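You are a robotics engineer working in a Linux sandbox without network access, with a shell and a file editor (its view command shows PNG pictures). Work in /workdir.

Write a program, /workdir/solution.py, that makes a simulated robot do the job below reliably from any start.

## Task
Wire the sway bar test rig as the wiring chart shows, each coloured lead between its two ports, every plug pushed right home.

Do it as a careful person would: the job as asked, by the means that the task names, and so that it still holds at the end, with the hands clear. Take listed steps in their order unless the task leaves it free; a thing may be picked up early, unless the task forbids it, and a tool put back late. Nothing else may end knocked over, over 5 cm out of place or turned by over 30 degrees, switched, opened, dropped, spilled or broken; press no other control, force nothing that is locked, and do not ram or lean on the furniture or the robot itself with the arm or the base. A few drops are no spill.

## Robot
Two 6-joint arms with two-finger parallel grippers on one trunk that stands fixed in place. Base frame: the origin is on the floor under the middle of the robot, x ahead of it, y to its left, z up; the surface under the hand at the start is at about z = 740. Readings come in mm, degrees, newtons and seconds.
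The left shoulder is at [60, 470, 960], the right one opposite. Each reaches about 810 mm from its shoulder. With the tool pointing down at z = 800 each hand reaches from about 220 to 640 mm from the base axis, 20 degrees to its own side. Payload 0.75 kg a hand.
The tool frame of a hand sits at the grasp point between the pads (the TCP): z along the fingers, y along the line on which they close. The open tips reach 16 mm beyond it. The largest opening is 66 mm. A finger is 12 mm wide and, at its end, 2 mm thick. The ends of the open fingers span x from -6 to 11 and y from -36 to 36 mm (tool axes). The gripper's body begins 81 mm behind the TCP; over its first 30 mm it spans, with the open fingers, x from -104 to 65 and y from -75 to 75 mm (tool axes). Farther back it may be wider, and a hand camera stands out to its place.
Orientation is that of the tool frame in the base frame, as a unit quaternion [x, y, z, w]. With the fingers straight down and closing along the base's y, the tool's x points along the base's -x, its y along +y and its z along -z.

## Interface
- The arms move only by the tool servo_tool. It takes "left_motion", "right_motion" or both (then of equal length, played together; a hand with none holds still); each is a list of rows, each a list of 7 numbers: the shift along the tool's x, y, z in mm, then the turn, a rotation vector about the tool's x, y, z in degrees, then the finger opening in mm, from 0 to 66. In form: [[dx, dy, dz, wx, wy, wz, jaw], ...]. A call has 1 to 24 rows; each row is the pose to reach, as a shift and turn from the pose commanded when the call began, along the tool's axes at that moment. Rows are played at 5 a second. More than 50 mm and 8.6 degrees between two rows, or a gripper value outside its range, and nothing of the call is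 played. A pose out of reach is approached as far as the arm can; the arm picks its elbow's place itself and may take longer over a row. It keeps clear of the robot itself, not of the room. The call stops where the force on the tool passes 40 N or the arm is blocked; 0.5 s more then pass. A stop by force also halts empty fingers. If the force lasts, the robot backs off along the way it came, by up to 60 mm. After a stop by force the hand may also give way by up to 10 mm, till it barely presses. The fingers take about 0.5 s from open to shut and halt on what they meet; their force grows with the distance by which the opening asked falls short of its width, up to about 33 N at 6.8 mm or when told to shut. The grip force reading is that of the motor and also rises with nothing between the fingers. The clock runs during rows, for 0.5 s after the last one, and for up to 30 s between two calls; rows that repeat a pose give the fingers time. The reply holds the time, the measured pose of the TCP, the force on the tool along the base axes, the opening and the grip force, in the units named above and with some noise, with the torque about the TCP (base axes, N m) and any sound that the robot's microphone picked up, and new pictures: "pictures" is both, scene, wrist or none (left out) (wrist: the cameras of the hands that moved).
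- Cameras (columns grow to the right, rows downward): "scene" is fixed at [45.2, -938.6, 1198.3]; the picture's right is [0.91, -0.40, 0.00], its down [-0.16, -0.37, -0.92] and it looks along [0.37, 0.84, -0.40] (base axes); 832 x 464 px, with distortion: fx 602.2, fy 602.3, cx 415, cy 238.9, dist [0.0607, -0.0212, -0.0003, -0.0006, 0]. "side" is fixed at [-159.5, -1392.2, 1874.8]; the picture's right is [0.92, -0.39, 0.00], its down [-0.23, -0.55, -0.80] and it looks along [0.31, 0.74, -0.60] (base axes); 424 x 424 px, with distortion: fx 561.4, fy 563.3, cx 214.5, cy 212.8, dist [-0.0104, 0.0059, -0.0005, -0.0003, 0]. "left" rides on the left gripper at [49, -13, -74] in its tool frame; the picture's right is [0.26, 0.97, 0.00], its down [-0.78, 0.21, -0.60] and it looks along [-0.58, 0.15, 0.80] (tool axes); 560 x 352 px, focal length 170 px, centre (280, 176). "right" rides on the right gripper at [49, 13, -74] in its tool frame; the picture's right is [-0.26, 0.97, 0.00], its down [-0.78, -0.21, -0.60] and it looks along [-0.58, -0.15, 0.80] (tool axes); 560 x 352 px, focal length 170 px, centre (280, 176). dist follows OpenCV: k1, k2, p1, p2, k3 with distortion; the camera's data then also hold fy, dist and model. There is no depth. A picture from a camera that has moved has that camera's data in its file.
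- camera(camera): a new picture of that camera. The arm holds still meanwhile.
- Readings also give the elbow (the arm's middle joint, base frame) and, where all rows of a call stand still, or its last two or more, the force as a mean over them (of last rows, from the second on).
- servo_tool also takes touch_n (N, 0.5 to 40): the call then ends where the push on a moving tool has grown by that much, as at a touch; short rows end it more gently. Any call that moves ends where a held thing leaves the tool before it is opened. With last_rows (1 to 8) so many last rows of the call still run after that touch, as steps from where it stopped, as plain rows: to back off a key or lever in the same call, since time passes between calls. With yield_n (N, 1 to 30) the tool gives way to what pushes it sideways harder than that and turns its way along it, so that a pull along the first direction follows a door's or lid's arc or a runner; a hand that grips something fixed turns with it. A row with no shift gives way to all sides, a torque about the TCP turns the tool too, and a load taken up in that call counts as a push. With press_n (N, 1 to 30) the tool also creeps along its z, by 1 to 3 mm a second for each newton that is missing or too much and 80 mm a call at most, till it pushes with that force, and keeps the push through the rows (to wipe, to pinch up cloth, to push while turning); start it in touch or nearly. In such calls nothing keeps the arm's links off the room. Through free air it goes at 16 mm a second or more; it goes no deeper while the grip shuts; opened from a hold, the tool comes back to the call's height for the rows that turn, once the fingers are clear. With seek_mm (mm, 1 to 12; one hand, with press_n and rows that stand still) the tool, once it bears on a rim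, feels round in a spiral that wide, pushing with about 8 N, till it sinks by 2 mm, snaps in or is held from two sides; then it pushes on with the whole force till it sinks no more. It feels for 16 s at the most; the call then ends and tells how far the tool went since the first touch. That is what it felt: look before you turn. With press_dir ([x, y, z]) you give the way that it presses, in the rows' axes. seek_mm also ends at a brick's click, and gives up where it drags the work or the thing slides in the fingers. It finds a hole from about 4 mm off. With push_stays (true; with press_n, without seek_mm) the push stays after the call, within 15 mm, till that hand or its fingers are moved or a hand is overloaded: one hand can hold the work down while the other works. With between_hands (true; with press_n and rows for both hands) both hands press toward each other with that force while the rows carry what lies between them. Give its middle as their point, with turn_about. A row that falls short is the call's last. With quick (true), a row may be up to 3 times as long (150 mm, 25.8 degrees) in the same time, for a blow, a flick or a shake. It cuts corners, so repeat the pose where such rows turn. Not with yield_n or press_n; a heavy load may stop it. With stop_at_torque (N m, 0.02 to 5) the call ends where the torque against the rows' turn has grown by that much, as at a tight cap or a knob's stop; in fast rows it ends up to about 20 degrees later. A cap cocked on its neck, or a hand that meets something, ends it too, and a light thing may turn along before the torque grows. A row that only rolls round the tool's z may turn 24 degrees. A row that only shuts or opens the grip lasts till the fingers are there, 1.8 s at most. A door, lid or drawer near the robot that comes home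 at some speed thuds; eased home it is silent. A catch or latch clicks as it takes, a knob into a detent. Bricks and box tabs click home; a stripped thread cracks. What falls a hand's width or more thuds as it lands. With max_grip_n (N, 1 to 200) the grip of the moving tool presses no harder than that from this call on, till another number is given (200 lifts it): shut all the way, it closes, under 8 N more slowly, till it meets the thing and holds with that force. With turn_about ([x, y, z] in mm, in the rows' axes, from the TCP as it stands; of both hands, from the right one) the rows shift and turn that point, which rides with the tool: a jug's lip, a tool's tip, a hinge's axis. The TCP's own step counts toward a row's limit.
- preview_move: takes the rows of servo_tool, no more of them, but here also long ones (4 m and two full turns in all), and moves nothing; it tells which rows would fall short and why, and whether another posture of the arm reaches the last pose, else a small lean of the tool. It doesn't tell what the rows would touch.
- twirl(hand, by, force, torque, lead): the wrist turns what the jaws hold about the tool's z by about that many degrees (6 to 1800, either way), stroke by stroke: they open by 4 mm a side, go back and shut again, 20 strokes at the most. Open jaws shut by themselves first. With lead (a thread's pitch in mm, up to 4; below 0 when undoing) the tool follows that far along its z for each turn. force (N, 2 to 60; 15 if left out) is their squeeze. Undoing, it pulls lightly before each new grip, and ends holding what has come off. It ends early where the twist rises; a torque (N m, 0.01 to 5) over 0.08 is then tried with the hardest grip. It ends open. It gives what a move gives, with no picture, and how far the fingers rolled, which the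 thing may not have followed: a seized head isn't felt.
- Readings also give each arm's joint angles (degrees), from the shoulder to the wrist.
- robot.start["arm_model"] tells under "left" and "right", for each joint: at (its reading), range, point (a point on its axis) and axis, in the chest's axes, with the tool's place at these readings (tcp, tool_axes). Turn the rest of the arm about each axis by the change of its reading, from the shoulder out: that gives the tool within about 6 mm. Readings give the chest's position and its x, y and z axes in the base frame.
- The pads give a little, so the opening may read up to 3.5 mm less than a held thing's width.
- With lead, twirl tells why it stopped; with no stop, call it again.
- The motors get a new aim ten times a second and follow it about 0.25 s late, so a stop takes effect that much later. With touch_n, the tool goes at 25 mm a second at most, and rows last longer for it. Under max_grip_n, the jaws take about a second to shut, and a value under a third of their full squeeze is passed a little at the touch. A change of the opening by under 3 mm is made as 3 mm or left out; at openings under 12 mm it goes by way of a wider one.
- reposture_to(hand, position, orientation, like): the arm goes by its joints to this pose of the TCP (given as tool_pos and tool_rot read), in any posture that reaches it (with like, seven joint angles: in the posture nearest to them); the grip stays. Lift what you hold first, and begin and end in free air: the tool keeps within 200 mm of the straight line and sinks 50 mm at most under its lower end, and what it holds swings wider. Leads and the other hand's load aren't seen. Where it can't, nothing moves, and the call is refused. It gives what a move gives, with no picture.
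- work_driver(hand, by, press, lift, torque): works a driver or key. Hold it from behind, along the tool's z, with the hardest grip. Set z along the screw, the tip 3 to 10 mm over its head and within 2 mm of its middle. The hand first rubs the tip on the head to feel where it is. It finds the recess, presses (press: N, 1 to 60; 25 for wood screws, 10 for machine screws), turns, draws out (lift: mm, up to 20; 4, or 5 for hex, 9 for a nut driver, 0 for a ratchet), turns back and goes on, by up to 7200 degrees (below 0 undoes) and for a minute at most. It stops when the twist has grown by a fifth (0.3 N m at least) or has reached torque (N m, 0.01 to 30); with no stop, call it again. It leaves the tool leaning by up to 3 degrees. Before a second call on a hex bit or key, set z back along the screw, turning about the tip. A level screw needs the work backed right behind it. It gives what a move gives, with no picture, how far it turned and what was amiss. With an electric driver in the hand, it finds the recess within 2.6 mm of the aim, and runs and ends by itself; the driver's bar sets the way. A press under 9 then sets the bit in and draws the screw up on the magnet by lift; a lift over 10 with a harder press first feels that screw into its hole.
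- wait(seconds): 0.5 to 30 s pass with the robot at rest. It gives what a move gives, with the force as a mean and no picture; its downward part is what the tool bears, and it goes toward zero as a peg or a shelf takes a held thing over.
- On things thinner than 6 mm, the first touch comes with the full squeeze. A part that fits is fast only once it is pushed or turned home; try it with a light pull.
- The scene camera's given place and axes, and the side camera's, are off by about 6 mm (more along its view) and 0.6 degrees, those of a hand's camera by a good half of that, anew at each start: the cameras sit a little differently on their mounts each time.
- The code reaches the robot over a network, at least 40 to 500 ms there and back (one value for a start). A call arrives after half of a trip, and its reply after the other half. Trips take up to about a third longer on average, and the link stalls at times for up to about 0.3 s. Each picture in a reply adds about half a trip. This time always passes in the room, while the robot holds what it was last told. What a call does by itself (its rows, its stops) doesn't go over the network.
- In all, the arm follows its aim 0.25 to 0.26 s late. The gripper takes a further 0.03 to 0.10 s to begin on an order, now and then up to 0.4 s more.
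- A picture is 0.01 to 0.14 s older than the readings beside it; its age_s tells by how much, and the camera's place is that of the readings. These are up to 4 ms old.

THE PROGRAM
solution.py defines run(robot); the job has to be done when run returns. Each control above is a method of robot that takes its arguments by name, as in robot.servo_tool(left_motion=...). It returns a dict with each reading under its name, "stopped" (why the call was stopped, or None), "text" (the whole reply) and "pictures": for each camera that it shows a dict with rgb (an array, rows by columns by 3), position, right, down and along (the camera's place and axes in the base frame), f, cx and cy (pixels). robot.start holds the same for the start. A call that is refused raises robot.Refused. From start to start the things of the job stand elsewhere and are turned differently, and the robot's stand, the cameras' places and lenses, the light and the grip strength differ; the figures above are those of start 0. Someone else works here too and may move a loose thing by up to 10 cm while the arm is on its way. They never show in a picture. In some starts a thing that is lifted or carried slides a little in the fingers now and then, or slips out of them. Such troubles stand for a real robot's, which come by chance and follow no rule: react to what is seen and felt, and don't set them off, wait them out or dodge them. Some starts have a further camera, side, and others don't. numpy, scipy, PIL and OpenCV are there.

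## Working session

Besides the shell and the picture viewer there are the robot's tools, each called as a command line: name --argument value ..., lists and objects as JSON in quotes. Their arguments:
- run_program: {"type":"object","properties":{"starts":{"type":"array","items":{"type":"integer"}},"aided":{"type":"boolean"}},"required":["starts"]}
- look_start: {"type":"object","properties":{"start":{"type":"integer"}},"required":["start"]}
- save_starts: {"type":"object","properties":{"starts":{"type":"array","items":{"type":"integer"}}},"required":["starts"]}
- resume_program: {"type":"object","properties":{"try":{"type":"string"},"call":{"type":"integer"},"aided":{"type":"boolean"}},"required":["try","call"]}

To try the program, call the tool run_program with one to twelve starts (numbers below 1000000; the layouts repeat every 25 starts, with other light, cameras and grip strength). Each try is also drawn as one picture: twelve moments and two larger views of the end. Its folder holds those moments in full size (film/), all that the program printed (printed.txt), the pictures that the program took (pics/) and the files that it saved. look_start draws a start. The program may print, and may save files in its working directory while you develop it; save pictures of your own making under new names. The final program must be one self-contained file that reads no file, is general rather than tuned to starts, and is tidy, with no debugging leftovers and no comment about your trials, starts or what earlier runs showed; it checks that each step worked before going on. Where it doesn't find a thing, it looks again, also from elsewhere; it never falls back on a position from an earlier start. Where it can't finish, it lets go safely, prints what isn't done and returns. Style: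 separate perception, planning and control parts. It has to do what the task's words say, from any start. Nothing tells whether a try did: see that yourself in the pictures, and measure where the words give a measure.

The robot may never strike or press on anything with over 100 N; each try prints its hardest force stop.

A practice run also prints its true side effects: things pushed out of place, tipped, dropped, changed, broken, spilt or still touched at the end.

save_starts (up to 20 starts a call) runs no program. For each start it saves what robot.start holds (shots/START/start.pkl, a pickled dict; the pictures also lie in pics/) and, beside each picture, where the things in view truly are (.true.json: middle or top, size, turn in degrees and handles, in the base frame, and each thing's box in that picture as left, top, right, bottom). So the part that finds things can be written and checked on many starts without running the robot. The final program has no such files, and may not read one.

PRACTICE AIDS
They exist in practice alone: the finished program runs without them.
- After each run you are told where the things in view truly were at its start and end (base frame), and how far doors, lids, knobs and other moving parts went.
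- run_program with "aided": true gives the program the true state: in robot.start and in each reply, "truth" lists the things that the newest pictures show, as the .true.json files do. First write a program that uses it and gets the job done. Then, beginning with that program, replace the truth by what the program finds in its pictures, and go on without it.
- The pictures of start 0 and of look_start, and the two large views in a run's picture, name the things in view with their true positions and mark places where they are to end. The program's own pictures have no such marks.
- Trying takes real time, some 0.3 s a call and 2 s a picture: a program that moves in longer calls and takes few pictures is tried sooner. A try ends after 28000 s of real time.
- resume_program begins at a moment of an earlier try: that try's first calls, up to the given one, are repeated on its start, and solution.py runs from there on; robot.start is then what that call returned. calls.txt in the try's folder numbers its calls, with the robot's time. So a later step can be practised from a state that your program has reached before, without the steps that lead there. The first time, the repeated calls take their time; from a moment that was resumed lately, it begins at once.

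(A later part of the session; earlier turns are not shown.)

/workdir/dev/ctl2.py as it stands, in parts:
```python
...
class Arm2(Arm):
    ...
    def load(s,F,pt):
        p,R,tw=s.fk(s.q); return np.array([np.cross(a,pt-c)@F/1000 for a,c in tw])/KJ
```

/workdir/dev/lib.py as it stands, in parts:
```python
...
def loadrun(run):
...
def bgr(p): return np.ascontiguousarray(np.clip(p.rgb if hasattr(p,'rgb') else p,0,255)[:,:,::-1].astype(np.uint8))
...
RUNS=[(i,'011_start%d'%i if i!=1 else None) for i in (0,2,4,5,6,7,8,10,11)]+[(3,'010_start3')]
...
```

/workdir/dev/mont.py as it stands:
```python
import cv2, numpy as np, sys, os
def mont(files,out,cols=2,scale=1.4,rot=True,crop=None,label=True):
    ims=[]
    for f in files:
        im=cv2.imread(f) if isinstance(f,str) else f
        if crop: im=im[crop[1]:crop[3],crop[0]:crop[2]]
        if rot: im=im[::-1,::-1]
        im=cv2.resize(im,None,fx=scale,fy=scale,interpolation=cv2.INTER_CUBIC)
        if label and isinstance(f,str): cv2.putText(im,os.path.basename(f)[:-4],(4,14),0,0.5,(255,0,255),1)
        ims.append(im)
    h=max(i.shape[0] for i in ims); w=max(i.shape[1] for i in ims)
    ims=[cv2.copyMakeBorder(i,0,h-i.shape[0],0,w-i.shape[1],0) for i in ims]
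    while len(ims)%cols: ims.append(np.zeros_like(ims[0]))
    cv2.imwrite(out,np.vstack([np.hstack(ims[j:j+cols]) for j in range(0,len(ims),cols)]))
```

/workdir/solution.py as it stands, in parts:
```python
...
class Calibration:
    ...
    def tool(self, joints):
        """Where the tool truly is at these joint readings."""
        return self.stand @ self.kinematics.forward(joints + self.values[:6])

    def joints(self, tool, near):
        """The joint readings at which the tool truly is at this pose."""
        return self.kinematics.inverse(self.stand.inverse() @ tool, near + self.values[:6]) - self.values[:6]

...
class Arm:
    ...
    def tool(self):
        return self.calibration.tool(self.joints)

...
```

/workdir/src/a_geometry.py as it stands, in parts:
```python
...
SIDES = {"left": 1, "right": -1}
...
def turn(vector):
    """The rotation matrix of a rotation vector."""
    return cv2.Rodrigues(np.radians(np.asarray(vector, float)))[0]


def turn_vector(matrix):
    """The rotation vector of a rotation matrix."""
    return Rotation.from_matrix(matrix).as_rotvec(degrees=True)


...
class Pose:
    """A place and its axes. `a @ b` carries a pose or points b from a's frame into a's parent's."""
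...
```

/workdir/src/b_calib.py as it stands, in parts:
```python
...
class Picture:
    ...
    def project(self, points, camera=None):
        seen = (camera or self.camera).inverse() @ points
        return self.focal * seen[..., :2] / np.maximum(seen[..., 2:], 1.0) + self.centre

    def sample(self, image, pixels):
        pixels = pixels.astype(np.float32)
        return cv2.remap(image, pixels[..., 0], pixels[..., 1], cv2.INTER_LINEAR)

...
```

View /workdir/pics/a.png

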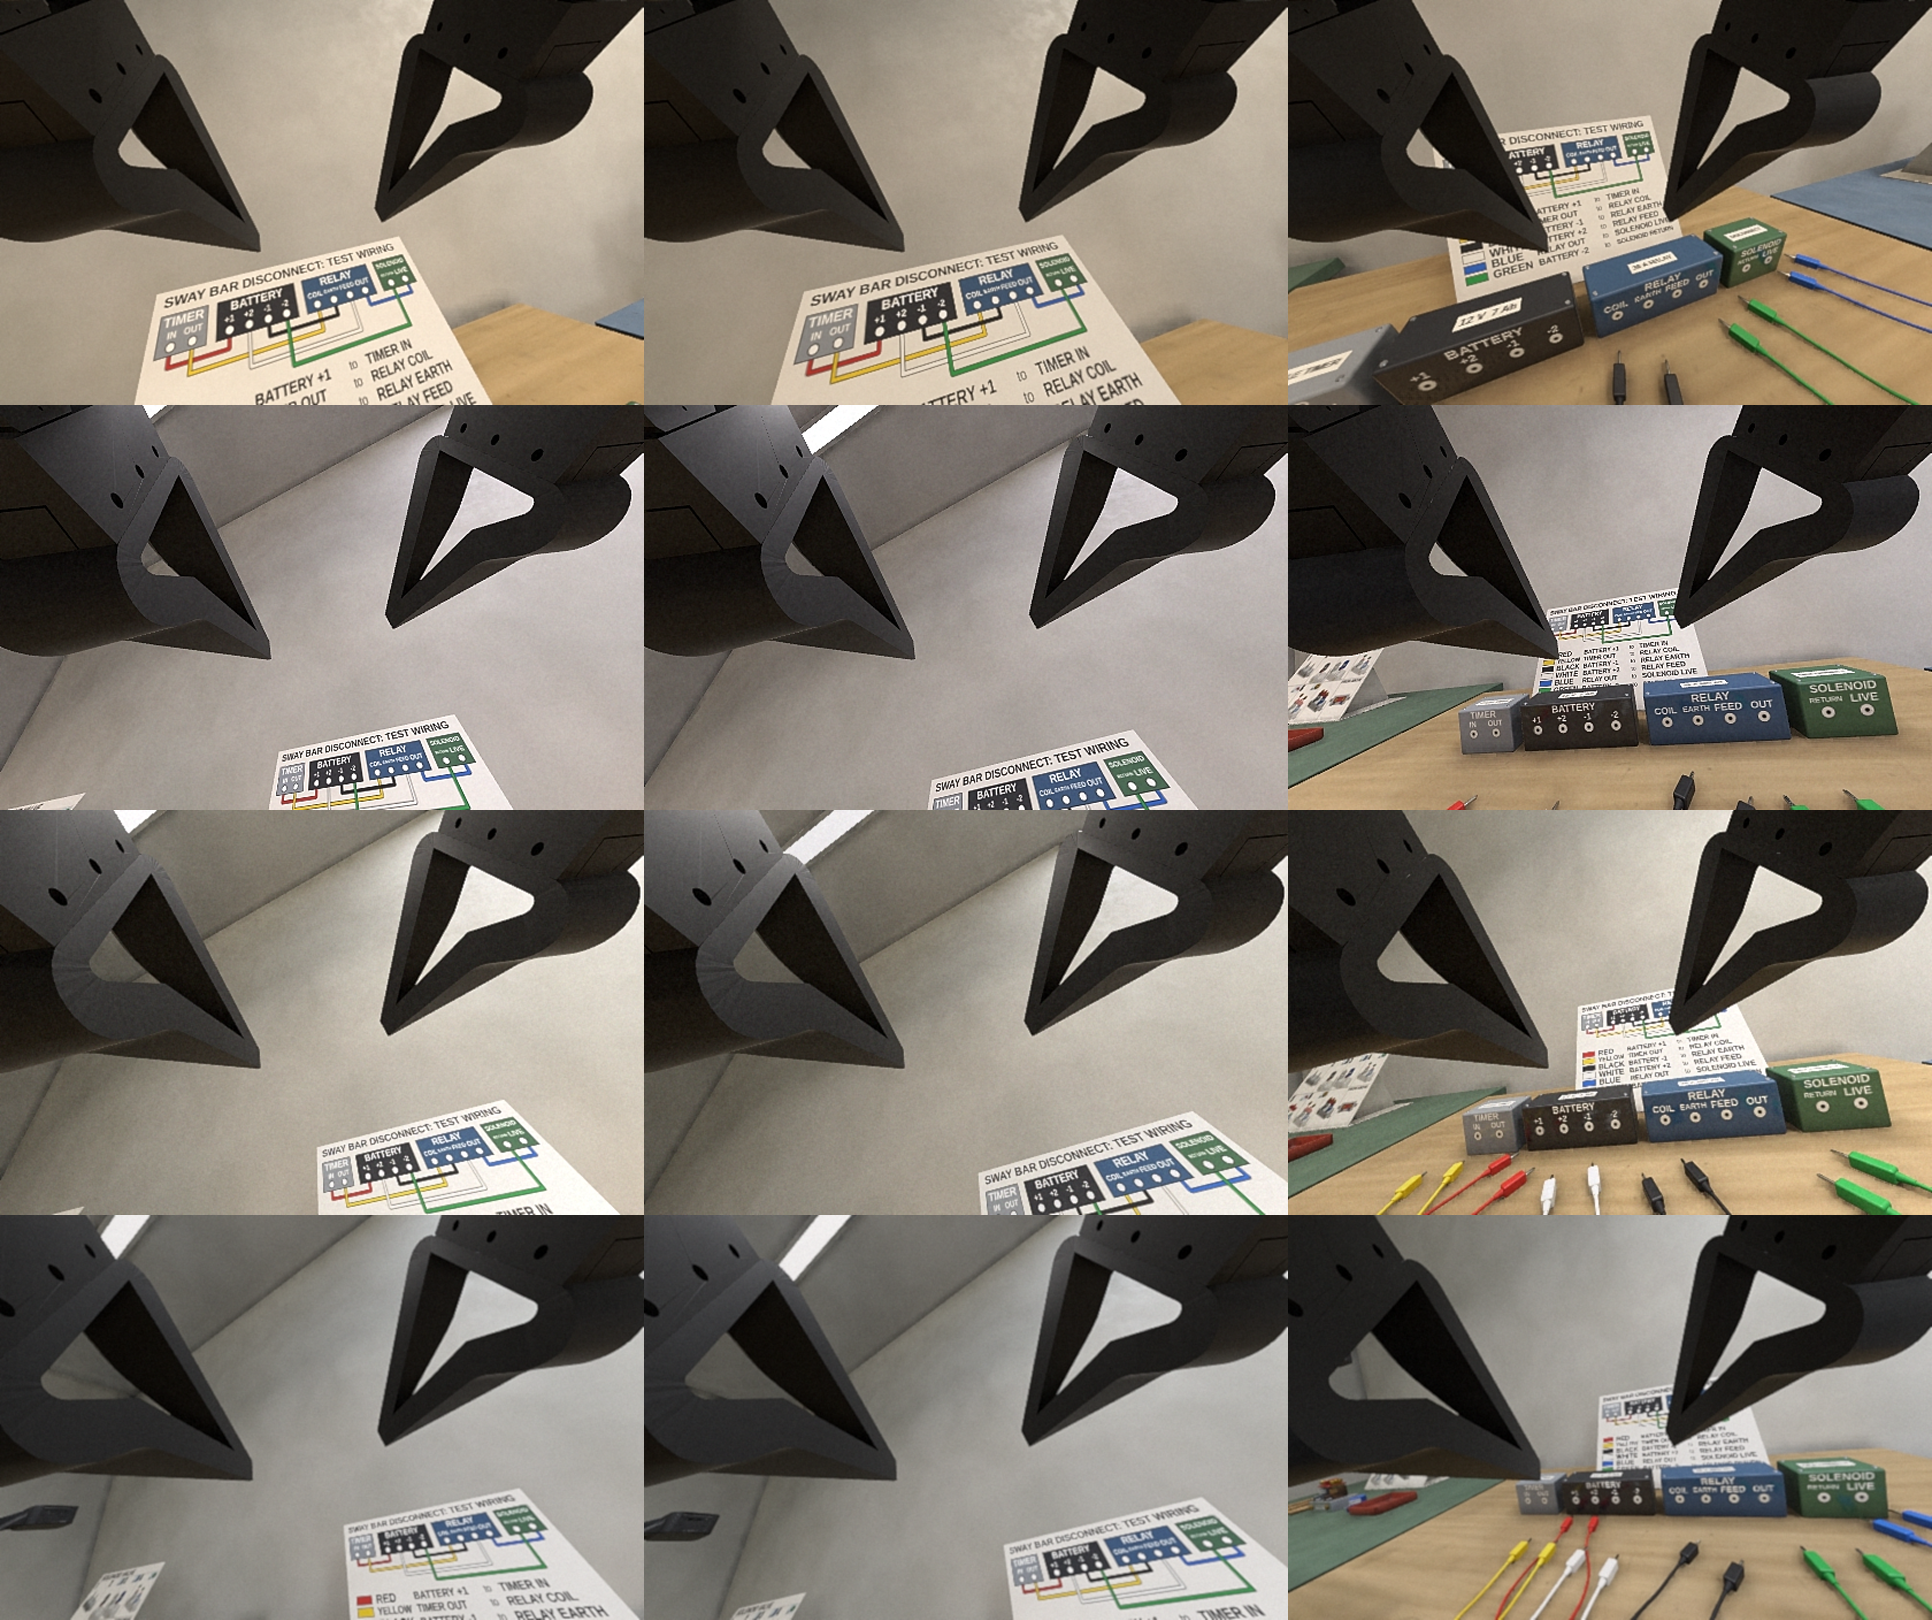

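```bash
cd /workdir/dev; cat > ch1.py <<'EOF'
from lib import *
for i,run in [RUNS[0],RUNS[3],RUNS[6]]:
    P,rig,cal,log=loadrun(run); print(run, log[0][2]['chest position'], log[0][2]['chest axes'])
    for p in P[-9:]:
        print(p.side,p.call,p.tool.p,Rotation.from_matrix(p.tool.R@np.diag([-1.,1,-1])).as_euler('ZXY',degrees=True),p.joints.round(0),log[p.call-1][2]['stopped'],[l for l in log[p.call-1][2]['text'].split('\n') if not l.startswith(('left','right','chest','clock'))])
EOF
python3 ch1.py; diff ../runs/011_start0/solution.py ../runs/010_start3/solution.py
```

```text
011_start0 [0.1, 0.2, 960.1] [[1.0, 0.0, 0.0], [0.0, 1.0, 0.0], [0.0, 0.0, 1.0]]
left 48 [379.98 167.67 858.51] [ 0.34 -0.35  0.08] [43. 24. 95.  4. 59. 43.] None []
left 50 [477.06 170.74 857.62] [ 0.22 -0.16  0.04] [35. 38. 72.  4. 69. 35.] None []
right 53 [ 342.35 -366.9   919.69] [-3.1  -1.14  6.67] [ 17.  -0. 119.   5.  70.  23.] None []
right 55 [ 444.24 -370.02  911.13] [-2.67 -0.75  5.63] [12. 16. 98.  4. 74. 18.] None []
right 57 [ 356.76 -104.03  917.49] [-2.95 -0.73  5.35] [47. 28. 77.  7. 81. 53.] None []
right 59 [ 453.89 -109.7   905.71] [-3.   -0.9   5.78] [39. 44. 52.  7. 91. 45.] None []
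right 61 [ 538.25 -121.41 1071.78] [ -3.25  -1.06 -59.22] [ 48.  24.  74. -54.  57.  76.] None []
right 63 [ 562.27 -103.82 1041.49] [ -2.65  -1.84 -65.66] [ 48.  30.  73. -65.  54.  86.] None []
right 65 [ 456.2  -118.93  976.71] [ -3.25  -0.98 -29.3 ] [ 48.  23.  79. -23.  65.  64.] None []
011_start5 [-0.1, 0.1, 960.0] [[1.0, 0.0, 0.0], [0.0, 1.0, 0.0], [0.0, 0.0, 1.0]]
left 48 [378.07 167.53 863.11] [ 0.15 -0.57  0.07] [44. 24. 96. -4. 62. 40.] None []
left 50 [474.97 172.42 860.48] [ 0.13 -0.35  0.3 ] [36. 37. 73. -4. 72. 32.] None []
right 53 [ 321.74 -391.82  872.71] [ 15.74  -3.38 -21.41] [  19.  -14.  148.  175.  -26. -166.] None []
right 55 [ 408.45 -366.76  910.5 ] [ 15.54  -4.84 -21.94] [  18.   -4.  127.  175.  -35. -168.] None []
right 57 [ 261.28 -140.63  850.02] [ 16.63  -3.69 -22.18] [  67.   12.  120.  154.  -40. -104.] None []
right 59 [ 347.93 -118.82  886.88] [ 16.91  -4.54 -22.23] [  57.   17.  104.  161.  -47. -123.] None []
right 61 [ 344.02 -107.47 1064.5 ] [ 16.58  -4.33 -86.99] [ 72.   4. 123.  77. -62. -52.] None []
right 63 [ 371.51  -82.19 1058.96] [ 16.9   -3.82 -93.73] [ 69.  12. 118.  67. -65. -44.] None []
right 65 [ 319.56 -122.62  945.81] [ 16.84  -4.08 -57.28] [ 71.   7. 124. 105. -47. -65.] None []
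011_start8 [0.0, 0.1, 959.8] [[1.0, 0.0004, 0.0], [-0.0004, 1.0, 0.0], [0.0, 0.0, 1.0]]
left 48 [380.48 169.99 859.79] [ 0.04 -0.28  0.22] [44. 25. 95. -2. 60. 43.] None []
left 50 [474.77 170.59 859.34] [-0.03 -0.3   0.03] [37. 38. 72. -2. 69. 36.] None []
right 53 [ 326.92 -380.99  862.19] [ 17.65  -1.72 -21.61] [  19.  -11.  148.  175.  -22. -175.] None []
right 55 [ 410.9  -353.37  896.73] [ 17.3   -2.61 -21.89] [  19.   -1.  128.  175.  -32. -175.] None []
right 57 [ 251.88 -136.96  846.63] [ 17.89  -2.39 -22.05] [  69.   12.  122.  150.  -38. -108.] None []
right 59 [ 336.08 -108.28  884.55] [ 18.16  -2.47 -22.02] [  59.   17.  105.  158.  -45. -127.] None []
right 61 [ 336.06 -108.17 1061.01] [ 17.62  -2.76 -86.96] [ 73.   3. 125.  72. -62. -54.] None []
right 63 [ 360.07  -80.88 1057.22] [ 18.29  -2.55 -93.78] [ 70.  12. 120.  62. -66. -46.] None []
right 65 [ 308.9  -120.05  942.29] [ 18.04  -2.85 -57.  ] [ 73.   6. 126. 100. -46. -67.] None []
138,142c138
< # A finger in the tool frame, with y counted outward from its pad: two convex parts, and two straight edges.
< FINGER_BLADE = np.array([[-3, 0.5, 16], [-3, 2.5, 16], [8, 0.5, 16], [8, 2.7, 16],
<                          [-28, 7.5, -54], [-20, 26, -40], [20, 5, -39], [18.5, 26, -38]])
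< FINGER_ROOT = np.array([[20, 5, -39], [19.5, 26, -38], [26, 6, -44], [26, 28, -44], [28, 7, -52], [28, 30, -52],
<                         [-28, 7.5, -54], [-25, 30, -54], [-22, 8, -81], [19, 8, -81], [22, 42, -81], [-22, 42, -81]])
---
> # Two straight edges of a finger, in the tool frame with y counted outward from its pad.
178,189d173
<     def covered_by(self, solids, margin=0):
<         """The mask of the pixels that some convex solids cover."""
<         mask = np.zeros(self.rgb.shape[:2], np.uint8)
<         for corners in solids:
<             outline = cv2.convexHull(np.rint(16 * self.project(corners).clip(-2e4, 2e4)).astype(np.int32))
<             cv2.fillConvexPoly(mask, outline, 1, shift=4)
<         return cv2.dilate(mask, np.ones((3, 3), np.uint8), iterations=margin) > 0
< 
<     def fingers(self):
<         return [self.tool @ on_finger(part, finger, self.gap) for finger in (1, -1)
<                 for part in (FINGER_BLADE, FINGER_ROOT)]
< 
357d340
<         self.pictures = reply.get("pictures")
365c348
<     def _play(self, commands, stride=40.0, hold=0, **options):
---
>     def _play(self, commands, stride=40.0, hold=0):
377c360
<             reply = self.robot.servo_tool(**{self.side + "_motion": np.array(rows).tolist()}, **options)
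---
>             reply = self.robot.servo_tool(**{self.side + "_motion": np.array(rows).tolist()})
414,415c397,400
<         self._play([self.command], pictures="wrist")
<         return self.calibration.place(Picture(self.pictures[self.side], self.reading, self.joints, self.gap))
---
>         reply = self.robot.camera(camera=self.side)
>         if self.side + "_tool_pos" in reply:
>             self._read(reply)
>         return self.calibration.place(Picture(reply["pictures"][self.side], self.reading, self.joints, self.gap))
431c416
<                 print(len(named), end=' ')
---
>                 print(side, len(rings), len(named), end='; ')
444c429,430
<         for share, back, z, heading, tilt, roll in ((1.0, 70, 810, -15, 45, 0), (1.0, 70, 805, 15, 20, 0), (0.8, 65, 860, 0, 45, 20), (0.4, 65, 830, 15, 20, 0), (0.2, 70, 830, -30, 5, 0), (0.1, 80, 820, 0, 25, -20), (0.0, 65, 860, -15, 45, 0)):
---
>         for share, back, z, heading, tilt, roll in ((1.0, 100, 820, -20, 32, 0), (0.9, 130, 800, 5, 18, 0), (0.7, 80, 870, -5, 38, 10), (0.6, 110, 840, 15, 12, 0), (0.45, 70, 795, 0, 20, 0),
>                                                     (0.3, 95, 825, -15, 25, -25), (0.1, 85, 810, 8, 25, -20), (0.0, 130, 800, -10, 30, 0)):
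448c434
<     fit(12, edges)
---
>     fit(12, edges); fit(3, edges)
461c447
<             for x, y, z, tilt in ((540, -130, 1030, 65), (570, -110, 1010, 72), (470, -130, 930, 35)):
---
>             for x, y, z, tilt in ((480, -130, 1040, 55), (540, -130, 1030, 60), (450, -130, 950, 30)):
```

```bash
cd /workdir/dev; cat > ch2.py <<'EOF'
from lib import *
for i,run in [RUNS[0],RUNS[3]]:
    P,rig,cal,log=loadrun(run); st=log[0][2]
    rd=lambda r,s:Pose(r[s+'_tool_pos'],Rotation.from_quat(r[s+'_tool_rot']).as_matrix())
    cmd={s:rd(st,s) for s in SIDES}
    for k,(name,kw,r) in enumerate(log[1:]):
        for s in SIDES:
            if s+'_motion' in kw:
                row=kw[s+'_motion'][-1]; cmd[s]=cmd[s]@Pose(row[:3],turn(row[3:6])); m=rd(r,s)
                if s=='right' and k>28: print(k+1,s,len(kw[s+'_motion']),cmd[s].p,m.p-cmd[s].p,turn_vector(m.R@cmd[s].R.T),np.array(r[s+'_joint angles']),r['stopped'],[l for l in r['text'].split('\n') if not l.startswith(('left','right','chest','clock'))])
EOF
python3 ch2.py | cut -c1-330
```

```text
32 right 7 [ 468.38 -415.51  800.41] [-41.48  15.01  54.89] [-0.17  6.36 -2.23] [ 11.1   3.    0.  140.  -34.7   1.1  39.5] None []
33 right 1 [ 468.38 -415.51  800.41] [-41.38  15.01  54.89] [-0.17  6.36 -2.23] [ 11.1   3.    0.  140.  -34.7   1.1  39.5] None []
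34 right 7 [ 468.45 -405.98  800.17] [-42.15  12.38  52.53] [-0.09  6.53 -2.23] [ 16.4  11.4   0.  118.8 -12.7  42.9  48.3] None []
35 right 1 [ 468.45 -405.98  800.17] [-42.05  12.88  52.43] [-0.07  6.53 -2.34] [ 16.4  11.4   0.  118.8 -12.7  42.9  48.4] None []
36 right 7 [ 474.33 -344.66  851.75] [-29.63  12.46  49.15] [-0.16  6.67 -2.36] [ 37.1  10.1   0.  120.1 -55.8  47.5  74.5] None []
37 right 1 [ 474.33 -344.66  851.75] [-30.03  11.56  49.55] [-0.37  6.67 -2.44] [ 37.1  10.1   0.  120.1 -55.9  47.8  74.5] None []
38 right 7 [ 476.57 -187.96  823.3 ] [-30.07  10.46  50.8 ] [-0.76  6.14 -2.1 ] [ 41.8  29.8   0.   83.9 -12.5  64.6  68.6] None []
39 right 1 [ 476.57 -187.96  823.3 ] [-30.07  10.56  50.8 ] [-0.66  6.12 -1.97] [ 41.8  29.9   0.   83.9 -12.5  64.6  68.6] None []
40 right 8 [ 473.94 -112.95  826.17] [-26.74  11.35  47.43] [-0.87  6.37 -2.34] [41.4 43.4  0.  59.   5.9 80.1 16.9] None []
41 right 1 [ 473.94 -112.95  826.17] [-26.74  11.65  47.53] [-0.87  6.37 -2.34] [41.4 43.6  0.  58.7  6.  80.3 16.9] None []
42 right 8 [468.85 -81.44 821.8 ] [-25.55  11.14  38.4 ] [-1.4   7.41 -2.37] [47.2 32.   0.  85.6 -4.3 39.4 63.3] None []
43 right 1 [468.85 -81.44 821.8 ] [-25.65  11.04  38.5 ] [-1.4   7.41 -2.37] [47.2 32.   0.  85.6 -4.3 39.4 63.3] None []
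44 right 6 [488.16 -48.   850.9 ] [-22.36  10.2   44.6 ] [-0.86  6.46 -2.48] [ 55.   36.3   0.   75.1 -35.1  47.4  67.8] None []
45 right 1 [488.16 -48.   850.9 ] [-22.26  10.3   44.7 ] [-0.86  6.46 -2.48] [ 55.   36.3   0.   75.1 -35.1  47.4  67.8] None []
46 right 15 [ 320.71 -383.33  978.2 ] [-14.21  20.93  69.8 ] [-0.51  6.04 -2.38] [ 27.2 -23.9   0.  116.7  -5.   76.8  34.7] None []
52 right 5 [ 369.68 -385.31  857.32] [-36.08  16.81  64.18] [-0.53  6.71 -2.14] [ 17.2  -0.4   0.  118.7   4.9  70.5  23. ] None []
53 right 1 [ 369.68 -385.31  857.32] [-35.68  16.91  64.18] [-0.42  6.59 -2.15] [ 17.2  -0.4   0.  118.7   4.9  70.4  23. ] None []
54 right 4 [ 471.1  -387.27  861.09] [-34.8   13.27  52.11] [-0.11  6.34 -2.12] [12.2 16.   0.  97.8  4.3 73.8 17.8] None []
55 right 1 [ 471.1  -387.27  861.09] [-34.5   13.27  52.41] [-0.11  6.34 -2.12] [12.2 16.   0.  97.7  4.3 73.9 17.7] None []
56 right 8 [ 379.97 -127.73  859.52] [-25.17  14.83  59.38] [-0.53  6.04 -2.17] [47.4 28.2  0.  77.4  7.3 80.6 52.6] None []
57 right 1 [ 379.97 -127.73  859.52] [-25.07  14.93  59.48] [-0.53  6.04 -2.17] [47.4 28.2  0.  77.3  7.3 80.6 52.6] None []
58 right 4 [ 476.74 -131.05  859.83] [-24.54  11.25  48.27] [-0.85  6.42 -2.3 ] [39.2 43.9  0.  51.8  6.7 91.3 45.3] None []
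59 right 1 [ 476.74 -131.05  859.83] [-24.34  11.35  48.07] [-0.74  6.41 -2.3 ] [39.2 43.9  0.  51.8  6.7 91.3 45.3] None []
60 right 11 [ 543.79 -155.32 1030.2 ] [-1.69 12.42 31.2 ] [-1.31  7.46 -2.63] [ 47.6  23.6   0.   73.5 -53.6  57.5  75.8] None []
61 right 1 [ 543.79 -155.32 1030.2 ] [-1.59 12.42 31.5 ] [-1.21  7.35 -2.57] [ 47.7  23.6   0.   73.5 -53.8  57.5  75.9] None []
62 right 3 [ 578.71 -139.48  996.84] [-10.31  10.68  35.16] [-0.92  6.94 -2.05] [ 47.7  30.    0.   72.9 -65.4  53.6  86. ] None []
63 right 1 [ 578.71 -139.48  996.84] [-10.11  10.78  35.36] [-0.92  6.94 -2.05] [ 47.7  30.    0.   72.8 -65.4  53.6  86. ] None []
64 right 7 [ 470.75 -150.09  930.75] [-15.15  15.79  39.65] [-1.14  6.72 -2.38] [ 48.3  23.2   0.   78.6 -23.4  65.4  63.5] None []
65 right 1 [ 470.75 -150.09  930.75] [-15.35  15.69  39.65] [-1.14  6.72 -2.38] [ 48.3  23.2   0.   78.7 -23.4  65.4  63.5] None []
66 right 9 [ 319.27 -384.76  978.78] [-21.27  21.16  70.32] [-0.39  6.27 -2.43] [ 28.  -25.5   0.  117.7  -5.2  77.5  35.9] None []
32 right 7 [ 471.7  -424.08  807.59] [-2.8   3.78  2.21] [0.42 0.63 0.32] [  4.3  18.3   0.  137.7 -15.2 -20.9  14.7] None []
33 right 1 [ 471.7  -424.08  807.59] [-2.5   3.28  2.41] [0.46 0.53 0.21] [  4.3  18.3   0.  137.7 -14.8 -21.   14.5] None []
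34 right 7 [ 471.61 -408.85  802.96] [-3.91 -7.95 -2.06] [ -1.4  -13.8   15.24] [  8.9  18.1   0.  131.   62.2  -3.3 -46.6] None []
35 right 1 [ 471.61 -408.85  802.96] [-3.81 -7.95 -1.86] [ -1.23 -13.85  14.91] [  8.9  18.1   0.  131.   62.6  -3.3 -46.6] None []
36 right 7 [ 474.5  -343.78  863.75] [-30.6   -7.92  -1.65] [ -1.19 -14.42  14.86] [ 32.7  14.5   0.  142.5  50.8 -44.4 -38.7] None []
37 right 1 [ 474.5  -343.78  863.75] [-31.    -8.62  -1.95] [ -1.3  -14.42  14.82] [ 32.7  14.5   0.  142.7  50.7 -44.5 -38.7] None []
38 right 7 [ 471.79 -181.77  825.02] [-63.69 -17.33  -9.62] [ -1.93 -14.66  14.79] [ 47.5  22.3   0.  117.1 128.3 -27.9 -81.8] None []
39 right 1 [ 471.79 -181.77  825.02] [-63.59 -17.13  -9.62] [ -1.91 -14.69  14.67] [ 47.5  22.4   0.  117.1 128.3 -27.9 -81.8] None []
40 right 8 [ 469.28 -103.6   829.55] [-83.88 -21.1  -16.95] [ -1.75 -14.79  14.67] [  49.4   28.3    0.   101.1  169.2  -37.2 -162.7] None []
41 right 1 [ 469.28 -103.6   829.55] [-83.78 -21.   -16.95] [ -1.75 -14.79  14.67] [  49.4   28.3    0.   101.1  169.2  -37.2 -162.7] None []
42 right 8 [466.94 -73.54 817.87] [-86.04 -19.46 -15.37] [ -1.49 -14.53  15.02] [ 53.2  27.9   0.  116.8  60.7 -10.3 -15.8] None []
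43 right 1 [466.94 -73.54 817.87] [-86.04 -19.56 -15.57] [ -1.49 -14.53  15.02] [ 53.2  27.9   0.  116.8  60.6 -10.3 -15.8] None []
44 right 6 [478.79 -39.7  851.72] [-106.09  -21.3   -19.02] [ -2.08 -14.36  15.09] [ 64.7  30.3   0.  113.3  74.4 -34.  -46.4] None []
45 right 1 [478.79 -39.7  851.72] [-105.99  -21.2   -18.92] [ -2.08 -14.36  15.09] [ 64.7  30.3   0.  113.2  74.4 -34.1 -46.4] None []
46 right 15 [ 322.32 -374.49  980.3 ] [-45.62 -25.81 -46.5 ] [ -1.86 -14.75  14.82] [  19.9  -41.4    0.   155.6  175.7  -33.3 -167.2] None []
52 right 5 [ 380.08 -371.68  861.43] [-60.28 -18.02  11.07] [ -2.54 -22.8   14.63] [  18.7  -14.4    0.   147.9  175.2  -25.8 -166.1] None []
53 right 1 [ 380.08 -371.68  861.43] [-60.08 -17.92  11.17] [ -2.54 -22.8   14.63] [  18.7  -14.4    0.   147.8  175.3  -25.8 -166.1] None []
54 right 4 [ 475.34 -372.43  861.28] [-69.14   8.33  48.82] [ -3.6  -23.21  14.17] [  18.5   -3.6    0.   127.5  175.4  -35.1 -167.6] None []
55 right 1 [ 475.34 -372.43  861.28] [-69.04   8.33  48.92] [ -3.6  -23.21  14.17] [  18.5   -3.6    0.   127.4  175.4  -35.1 -167.6] None []
56 right 8 [ 374.32 -112.42  862.27] [-117.32  -32.08  -14.87] [ -3.02 -23.46  14.82] [  67.2   12.5    0.   120.3  154.4  -40.2 -104.2] None []
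57 right 1 [ 374.32 -112.42  862.27] [-117.22  -31.98  -14.77] [ -3.02 -23.46  14.82] [  67.2   12.5    0.   120.3  154.4  -40.2 -104.2] None []
58 right 4 [ 471.65 -114.31  862.25] [-128.65   -6.19   22.05] [ -3.15 -23.21  14.65] [  57.    17.4    0.   103.8  161.2  -47.2 -122.9] None []
59 right 1 [ 471.65 -114.31  862.25] [-128.55   -5.99   22.15] [ -3.16 -23.35  14.65] [  57.    17.4    0.   103.7  161.2  -47.3 -122.9] None []
60 right 11 [ 543.58 -141.06 1020.17] [-189.98   16.06   34.23] [ -3.67 -22.62  14.83] [ 71.9   3.8   0.  122.7  76.7 -62.2 -52. ] None []
61 right 1 [ 543.58 -141.06 1020.17] [-190.08   15.66   33.73] [ -3.83 -22.61  14.88] [ 71.9   3.7   0.  122.9  76.7 -62.3 -51.9] None []
62 right 3 [ 575.13 -124.68  998.81] [-191.63   22.18   50.99] [ -3.15 -22.71  15.  ] [ 68.6  12.    0.  118.1  66.6 -65.4 -44.2] None []
63 right 1 [ 575.13 -124.68  998.81] [-191.53   22.48   50.89] [ -3.05 -22.79  15.07] [ 68.6  12.1   0.  118.   66.6 -65.4 -44.1] None []
64 right 7 [ 468.31 -132.34  924.31] [-146.21   -3.66   13.49] [ -3.64 -23.42  14.83] [ 71.3   6.7   0.  124.1 104.7 -46.9 -65.2] None []
65 right 1 [ 468.31 -132.34  924.31] [-146.41   -3.86   13.39] [ -3.55 -23.32  14.98] [ 71.3   6.7   0.  124.1 104.8 -46.8 -65.2] None []
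66 right 9 [ 321.87 -373.41  981.38] [-93.97 -31.79 -18.58] [ -2.19 -23.83  14.78] [  39.2  -65.2    0.   160.5  158.   -48.3 -142.6] None []
```

```bash
cd /workdir/dev; cat > ch3.py <<'EOF'
from lib import *
P,rig,cal,log=loadrun('011_start0')
print(log[32][2]['text']); print(log[32][2].keys()); print(np.array(log[32][1]['right_motion']))
P,rig,cal,log=loadrun('011_start5')
print(log[34][2]['text']);print(log[46][2]['text'])
EOF
python3 ch3.py | cut -c1-400; sed -n 28,36p ../runs/011_start0/calls.txt | cut -c1-300
```

```text
clock: 52.7
left_tool_pos: [328.3, 372.5, 984.2]
left_tool_rot: [-0.017, 0.983, -0.041, 0.176]
left_ft_force: [2.5, -0.6, 0.0]
left_torque: [-0.05, -0.06, 0.02]
left_finger_gap: 65.9
left_grasp_force: 0.1
left_joint angles: [22.5, -24.8, 0.0, 131.6, -4.6, 52.8, 26.6]
left_elbow: [-7.1, 498.0, 1257.1]
right_tool_pos: [426.9, -400.5, 855.3]
right_tool_rot: [-0.049, 0.949, 0.038, 0.308]
right_ft_force: [-2.0, 1.0, 1.5]
right_torque: [-0.07, 0.11, 0.0]
right_finger_gap: 65.9
right_grasp_force: 0.0
right_joint angles: [11.1, 3.0, 0.0, 140.0, -34.7, 1.1, 39.5]
right_elbow: [134.0, -456.0, 1256.0]
right hand out of reach, approached as far as the arm can: row 5 (row 5: the arm can't take that pose from this posture; short by 28.0 mm and 3.0 degrees)
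right joints allow a turn about the tool's z of: [180.0, -350.0]
chest position: [0.1, 0.2, 960.1]
chest axes: [[1.0, 0.0, 0.0], [0.0, 1.0, 0.0], [0.0, 0.0, 1.0]]
dict_keys(['stopped', 'text', 'clock', 'left_tool_pos', 'left_tool_rot', 'left_ft_force', 'left_torque', 'left_finger_gap', 'left_grasp_force', 'left_joint angles', 'left_elbow', 'right_tool_pos', 'right_tool_rot', 'right_ft_force', 'right_torque', 'right_finger_gap', 'right_grasp_force', 'right_joint angles', 'right_elbow', 'right hand out of reach, approached as far as the arm can', "right joint
[[-11.45  -5.84  36.61  -1.    -3.63  -1.2   66.  ]
 [-22.91 -11.68  73.22  -2.    -7.26  -2.39  66.  ]
 [-34.36 -17.52 109.83  -3.   -10.89  -3.59  66.  ]
 [-45.81 -23.35 146.44  -4.   -14.52  -4.78  66.  ]
 [-57.26 -29.19 183.05  -5.   -18.15  -5.98  66.  ]
 [-68.72 -35.03 219.66  -6.   -21.78  -7.17  66.  ]
 [-68.72 -35.03 219.66  -6.   -21.78  -7.17  66.  ]]
clock: 59.2
left_tool_pos: [327.3, 388.0, 983.3]
left_tool_rot: [0.046, 0.982, 0.027, 0.18]
left_ft_force: [2.2, -0.6, -0.6]
left_torque: [-0.05, -0.07, -0.05]
left_finger_gap: 66.0
left_grasp_force: 0.1
left_joint angles: [24.5, -24.7, 0.0, 131.7, -12.6, 55.5, 24.6]
left_elbow: [-5.0, 500.0, 1257.1]
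right_tool_pos: [467.7, -416.8, 800.9]
right_tool_rot: [0.064, 0.958, 0.035, 0.278]
right_ft_force: [0.5, 0.5, 0.6]
right_torque: [-0.06, -0.08, -0.02]
right_finger_gap: 66.0
right_grasp_force: 0.0
right_joint angles: [8.9, 18.1, 0.0, 131.0, 62.2, -3.3, -46.6]
right_elbow: [208.0, -447.1, 1227.2]
right hand out of reach, approached as far as the arm can: row 4 (row 4: the arm can't take that pose from this posture; short by 3.0 mm and 8.0 degrees)
right joints allow a turn about the tool's z of: [240.0, -140.0]
chest position: [-0.1, 0.1, 960.0]
chest axes: [[1.0, 0.0, 0.0], [0.0, 1.0, 0.0], [0.0, 0.0, 1.0]]
clock: 80.1
left_tool_pos: [325.9, 388.2, 982.6]
left_tool_rot: [0.046, 0.982, 0.028, 0.179]
left_ft_force: [0.8, -0.2, -1.1]
left_torque: [-0.03, -0.04, -0.01]
left_finger_gap: 66.0
left_grasp_force: 0.1
left_joint angles: [24.5, -24.8, 0.0, 131.8, -12.7, 55.6, 24.6]
left_elbow: [-6.2, 500.1, 1257.1]
right_tool_pos: [276.7, -400.3, 933.8]
right_tool_rot: [-0.083, 0.956, 0.052, 0.277]
right_ft_force: [2.3, 1.4, -0.2]
right_torque: [0.04, -0.06, 0.0]
right_finger_gap: 66.0
right_grasp_force: 0.0
right_joint angles: [19.9, -41.4, 0.0, 155.6, 175.7, -33.3, -167.2]
right_elbow: [-84.9, -522.0, 1223.9]
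right hand out of reach, approached as far as the arm can: row 14 (row 14: joint 4 at its end (1 is at the shoulder); short by 22.0 mm and 1.0 degrees)
right joints allow a turn about the tool's z of: [340.0, -10.0]
chest position: [-0.1, 0.1, 960.0]
chest axes: [[1.0, 0.0, 0.0], [0.0, 1.0, 0.0], [0.0, 0.0, 1.0]]
28 44.0 s servo_tool
29 45.9 s servo_tool
30 46.7 s servo_tool
31 50.4 s servo_tool
32 52.7 s servo_tool
33 53.5 s servo_tool
34 55.6 s servo_tool
35 56.4 s servo_tool
36 58.6 s servo_tool
```

```bash
cd /workdir/dev
cat > ch4.py <<'EOF'
from lib import *
for i in range(12):
    seen=set()
    for f in glob.glob(f'/workdir/shots/{i}/pics/*.true.json'):
        for t in json.load(open(f))['things']:
            if not t['name'].endswith(('plug','lead')) and t['name'] not in seen: seen.add(t['name']); print(i,{k:v for k,v in t.items() if k!='box'})
ims=[]
for i,run in RUNS:
    P,rig,cal,log=loadrun(run); p=P[-3]
    board=rig@Pose((170,0,130),turn(15*Y))
    zs,ys=np.mgrid[110:-70:-.6,220:-220:-.6]
    ims.append(bgr(p.sample(p.rgb,p.project(board@np.dstack([0*ys,ys,zs])))))
mont(ims,'/workdir/pics/a.png',2,1,rot=False)
EOF
python3 ch4.py | head -20 | cut -c1-250
```

```text
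(no output)
```

View /workdir/pics/a.png

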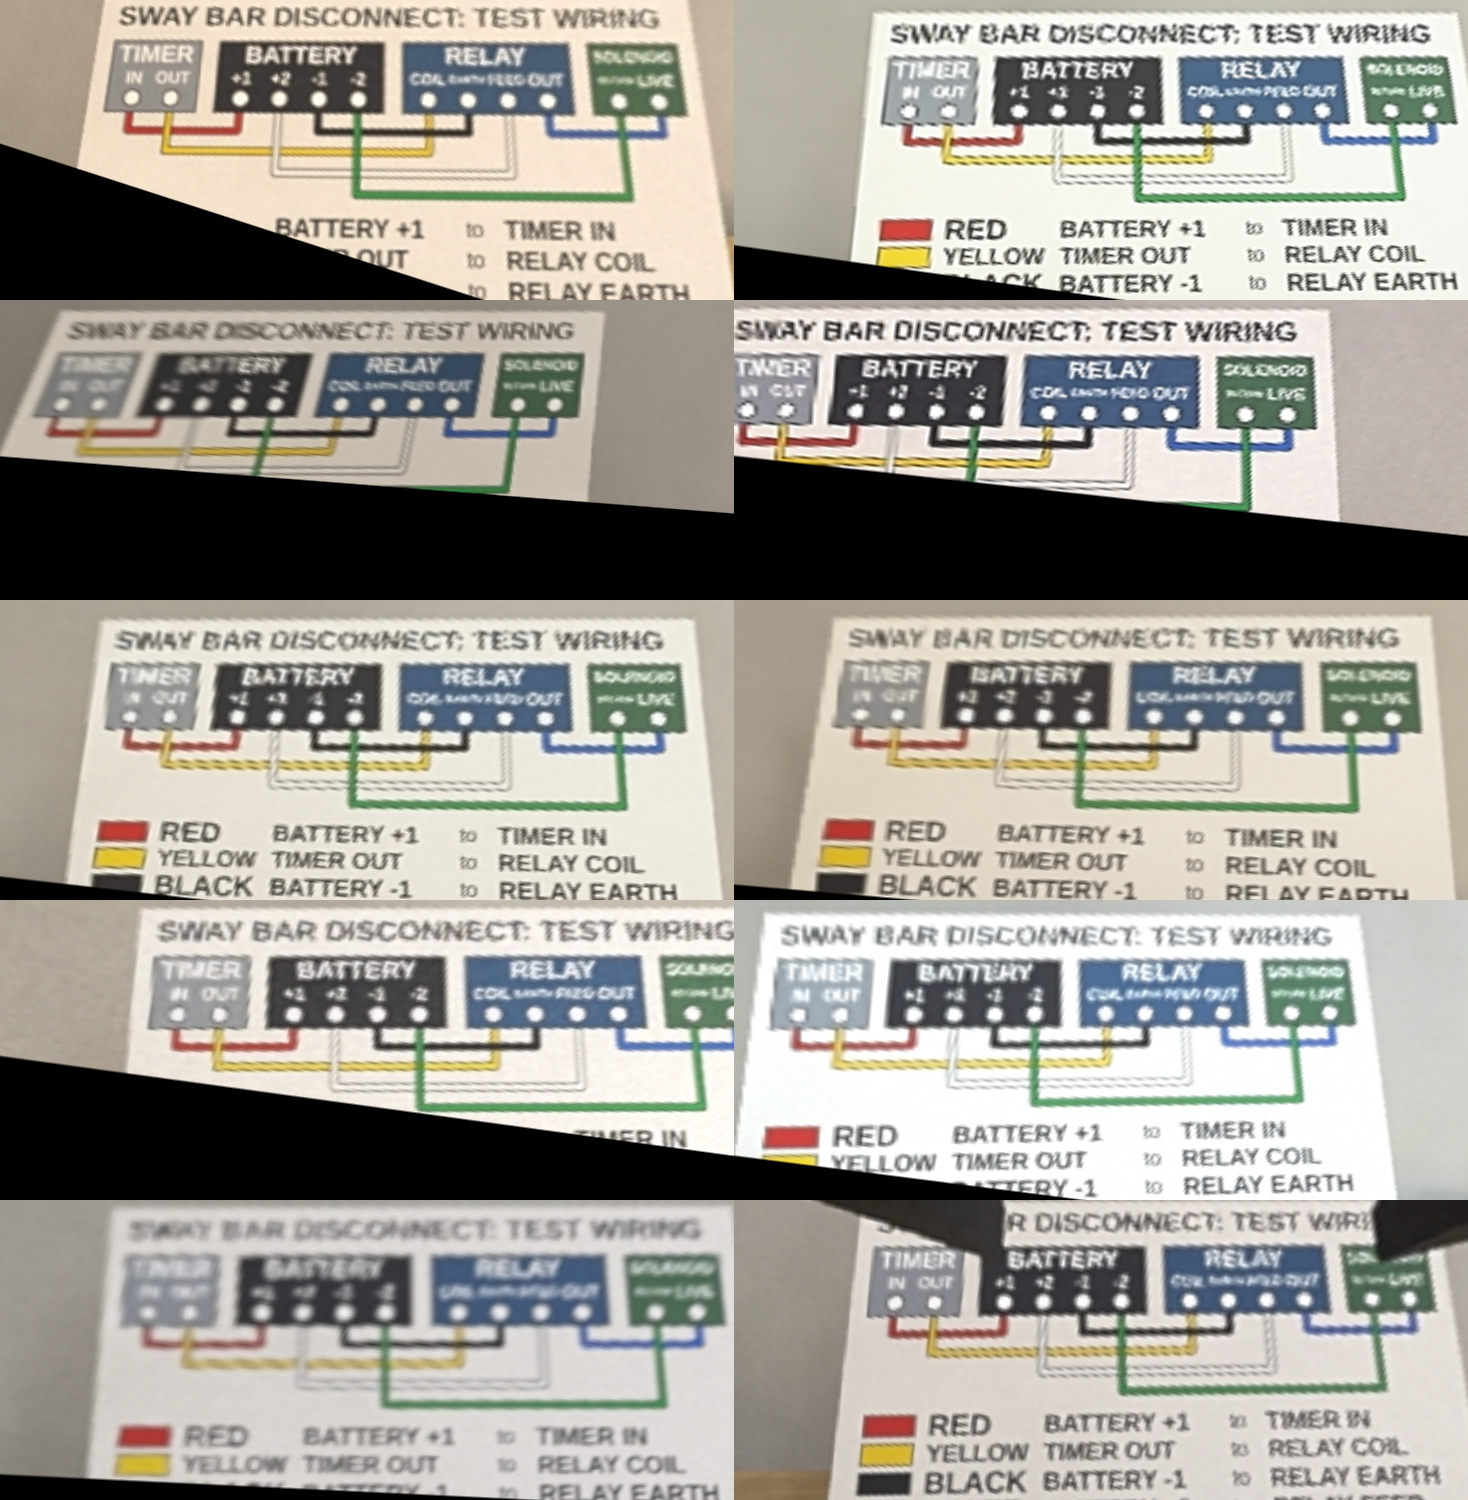

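```bash
cd /workdir; sed -n '/^def run/,$p' runs/009_start1/solution.py | cut -c1-260; grep -n "push\|creep\|snap" runs/009_start1/printed.txt | cut -c1-200 | head -40
```

```text
def run(robot):
    L=Arm2(robot,'left'); R=Arm2(robot,'right')
    L.go([330,350,980],ori(0,20))
    one(robot,R,[485,-166,747.],-3,7,0)
17:16 creep t 20.8 true [ 503.9 -187.2  787.6] [ -0.6   0.3 -20.2] lag [-0.9  0.7  2.2] [ 0.1  0.2 -0.3] F [-2.8 -3.1  1.6] gap 13.0 29.8 
19:17 creep t 21.8 true [ 506.3 -187.6  787.4] [ -0.5   0.2 -20.2] lag [-0.7  0.5  1.9] [ 0.2  0.2 -0.2] F [-3.6 -3.4 -0.3] gap 13.0 30.0 
21:18 creep t 22.8 true [ 507.1 -188.1  786.9] [ -0.5   0.1 -20.2] lag [-2.2  0.2  1.3] [ 0.1  0.3 -0.1] F [-4.5 -3.5  0.4] gap 13.0 30.4 
23:19 push5 t 24.4 true [ 508.5 -188.8  787.1] [ -0.3  -0.4 -20.1] lag [-7.9  5.2 -3.4] [-0.6  0.9  0.8] F [-5.9 -2.2 -2.7] gap 13.0 29.7 
25:20 push8 t 25.9 true [ 509.2 -189.   787.1] [ -0.1  -0.4 -20.2] lag [-13.3   9.3  -5.8] [-0.8  1.3  1.4] F [-7.3  0.1 -3.7] gap 13.0 29.8 
27:21 push10 t 27.3 true [ 512.3 -189.1  787.2] [ -0.1  -0.1 -20.3] lag [-14.2  11.8  -7.2] [-0.5  1.4  1.6] F [-4.2  0.9 -4.2] gap 13.0 30.3 
29:22 push12 t 28.7 true [ 515.1 -188.8  787.2] [ -0.2  -0.  -20.2] lag [-17.7  14.8  -8.9] [-0.5  1.9  1.7] F [-7.2  1.4 -6.6] gap 13.0 30.3 
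31:23 push14 t 30.2 true [ 517.2 -189.   787. ] [ -0.1  -0.1 -20.2] lag [-21.6  17.1 -10.6] [-0.6  2.2  2.1] F [-13.6  -2.4  -5.2] gap 13.0 29.6 
33:24 push16 t 31.6 true [ 520.9 -188.8  786.8] [ -0.3   0.1 -20.4] lag [-23.1  20.2 -12.1] [-0.6  2.3  2.1] F [-8.1  1.8 -8.2] gap 13.0 30.0  heard: snap
35:25 push18 t 33.1 true [ 521.  -188.7  786.8] [ -0.5   0.1 -20.2] lag [-29.8  23.3 -13.7] [-0.5  2.9  2.1] F [-18.2  -2.8  -3.7] gap 13.0 30.0 
37:26 push20 t 34.5 true [ 521.1 -188.7  786.8] [ -0.6   0.  -20.1] lag [-33.   26.  -15.1] [-0.7  3.3  2.4] F [-22.7  -4.7  -2.1] gap 13.0 30.2 
39:27 push20 t 36.2 true [ 521.6 -188.3  786.5] [ -1.   -1.  -19.4] lag [-33.1  16.5 -15.6] [-1.7  4.   1.9] F [-30.5 -10.3   4.1] gap 13.0 29.9 
41:28 push20 t 38.0 true [ 521.6 -189.   785.8] [ -0.1   0.2 -20.3] lag [-32.5  36.1 -15.2] [-0.5  3.1  2.8] F [-17.2   3.4   4.9] gap 13.0 30.4 
43:29 push20 t 39.6 true [ 521.4 -188.8  786.7] [ -0.   -0.2 -20.1] lag [-33.2  26.1 -18.3] [-1.   3.3  2.9] F [-18.6  -0.9  -8.3] gap 13.0 29.7 
45:30 push20 t 41.0 true [ 521.8 -188.6  786.3] [ -0.3  -0.1 -20.1] lag [-32.8  25.9 -11.4] [-0.9  3.3  2.7] F [-27.6  -6.5   4.4] gap 13.0 29.7 
47:31 push20 t 42.5 true [ 522.7 -188.5  787.4] [ -0.1  -0.4 -15. ] lag [-33.7  27.4 -16.6] [-1.   3.5  3. ] F [-23.2  -5.1  -4.5] gap 13.0 30.5 
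49:32 push20 t 44.1 true [ 523.1 -188.5  784.5] [ -0.4  -0.4 -24.9] lag [-30.6  24.1 -12.4] [-1.4  3.4  2.2] F [-29.4  -5.6  14.3] gap 13.0 30.5 
51:33 push20 t 45.7 true [ 523.5 -189.6  786.2] [  3.6   0.3 -20.4] lag [-32.8  29.  -16. ] [-0.2  2.9  1.6] F [-17.5  -1.2  -6.8] gap 13.0 29.4 
53:34 push20 t 47.3 true [ 524.5 -187.9  786.2] [ -3.7  -1.2 -19.8] lag [-32.5  22.  -15.5] [-2.1  3.6  4.3] F [-24.2  -6.8  -1.9] gap 13.1 29.8 
55:35 push20 t 49.0 true [ 525.1 -190.1  784.7] [  0.3   6.6 -20.1] lag [-32.2  29.  -16.4] [-1.9  3.4  3.2] F [-21.5  -3.2   8.8] gap 13.0 30.0 
57:36 push20 t 50.8 true [ 525.1 -187.1  785.5] [ -0.7  -7.7 -19.5] lag [-33.1  24.4 -14.3] [-0.9  3.7  2.3] F [-26.7  -6.3   0.3] gap 13.0 30.4 
59:37 push24 t 52.4 true [ 525.6 -188.7  784.8] [  0.4  -1.4 -19.9] lag [-38.5  33.4 -18.2] [-1.9  4.1  3.6] F [-27.8  -4.4  11.3] gap 13.0 30.3 
61:38 push28 t 54.2 true [ 525.6 -188.7  784.9] [  0.2  -1.3 -19.9] lag [-45.4  37.8 -21.2] [-2.2  4.8  4.1] F [-34.7  -6.4   8.2] gap 13.0 30.3 
63:39 push31 t 55.8 true [ 525.7 -188.7  784.9] [  0.1  -1.1 -19.8] lag [-49.8  42.4 -23.7] [-2.1  5.4  4.4] F [-36.1  -6.8   4.9] gap 13.0 29.5 
65:40 push34 t 57.4 true [ 525.8 -188.8  784.9] [  0.2  -1.  -19.8] lag [-54.3  46.7 -26.1] [-2.1  5.9  4.8] F [-38.5  -5.1   5.6] gap 13.0 29.8 
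67:41 push37 t 58.7 true [ 525.4 -188.2  785.4] [  0.2  -1.  -19.6] lag [0. 0. 0.] [0. 0. 0.] F [-4.8 -1.9  3.4] gap 12.8 30.3 stopped in row 2 (right hand): the force on the tool passed its limit at 
```

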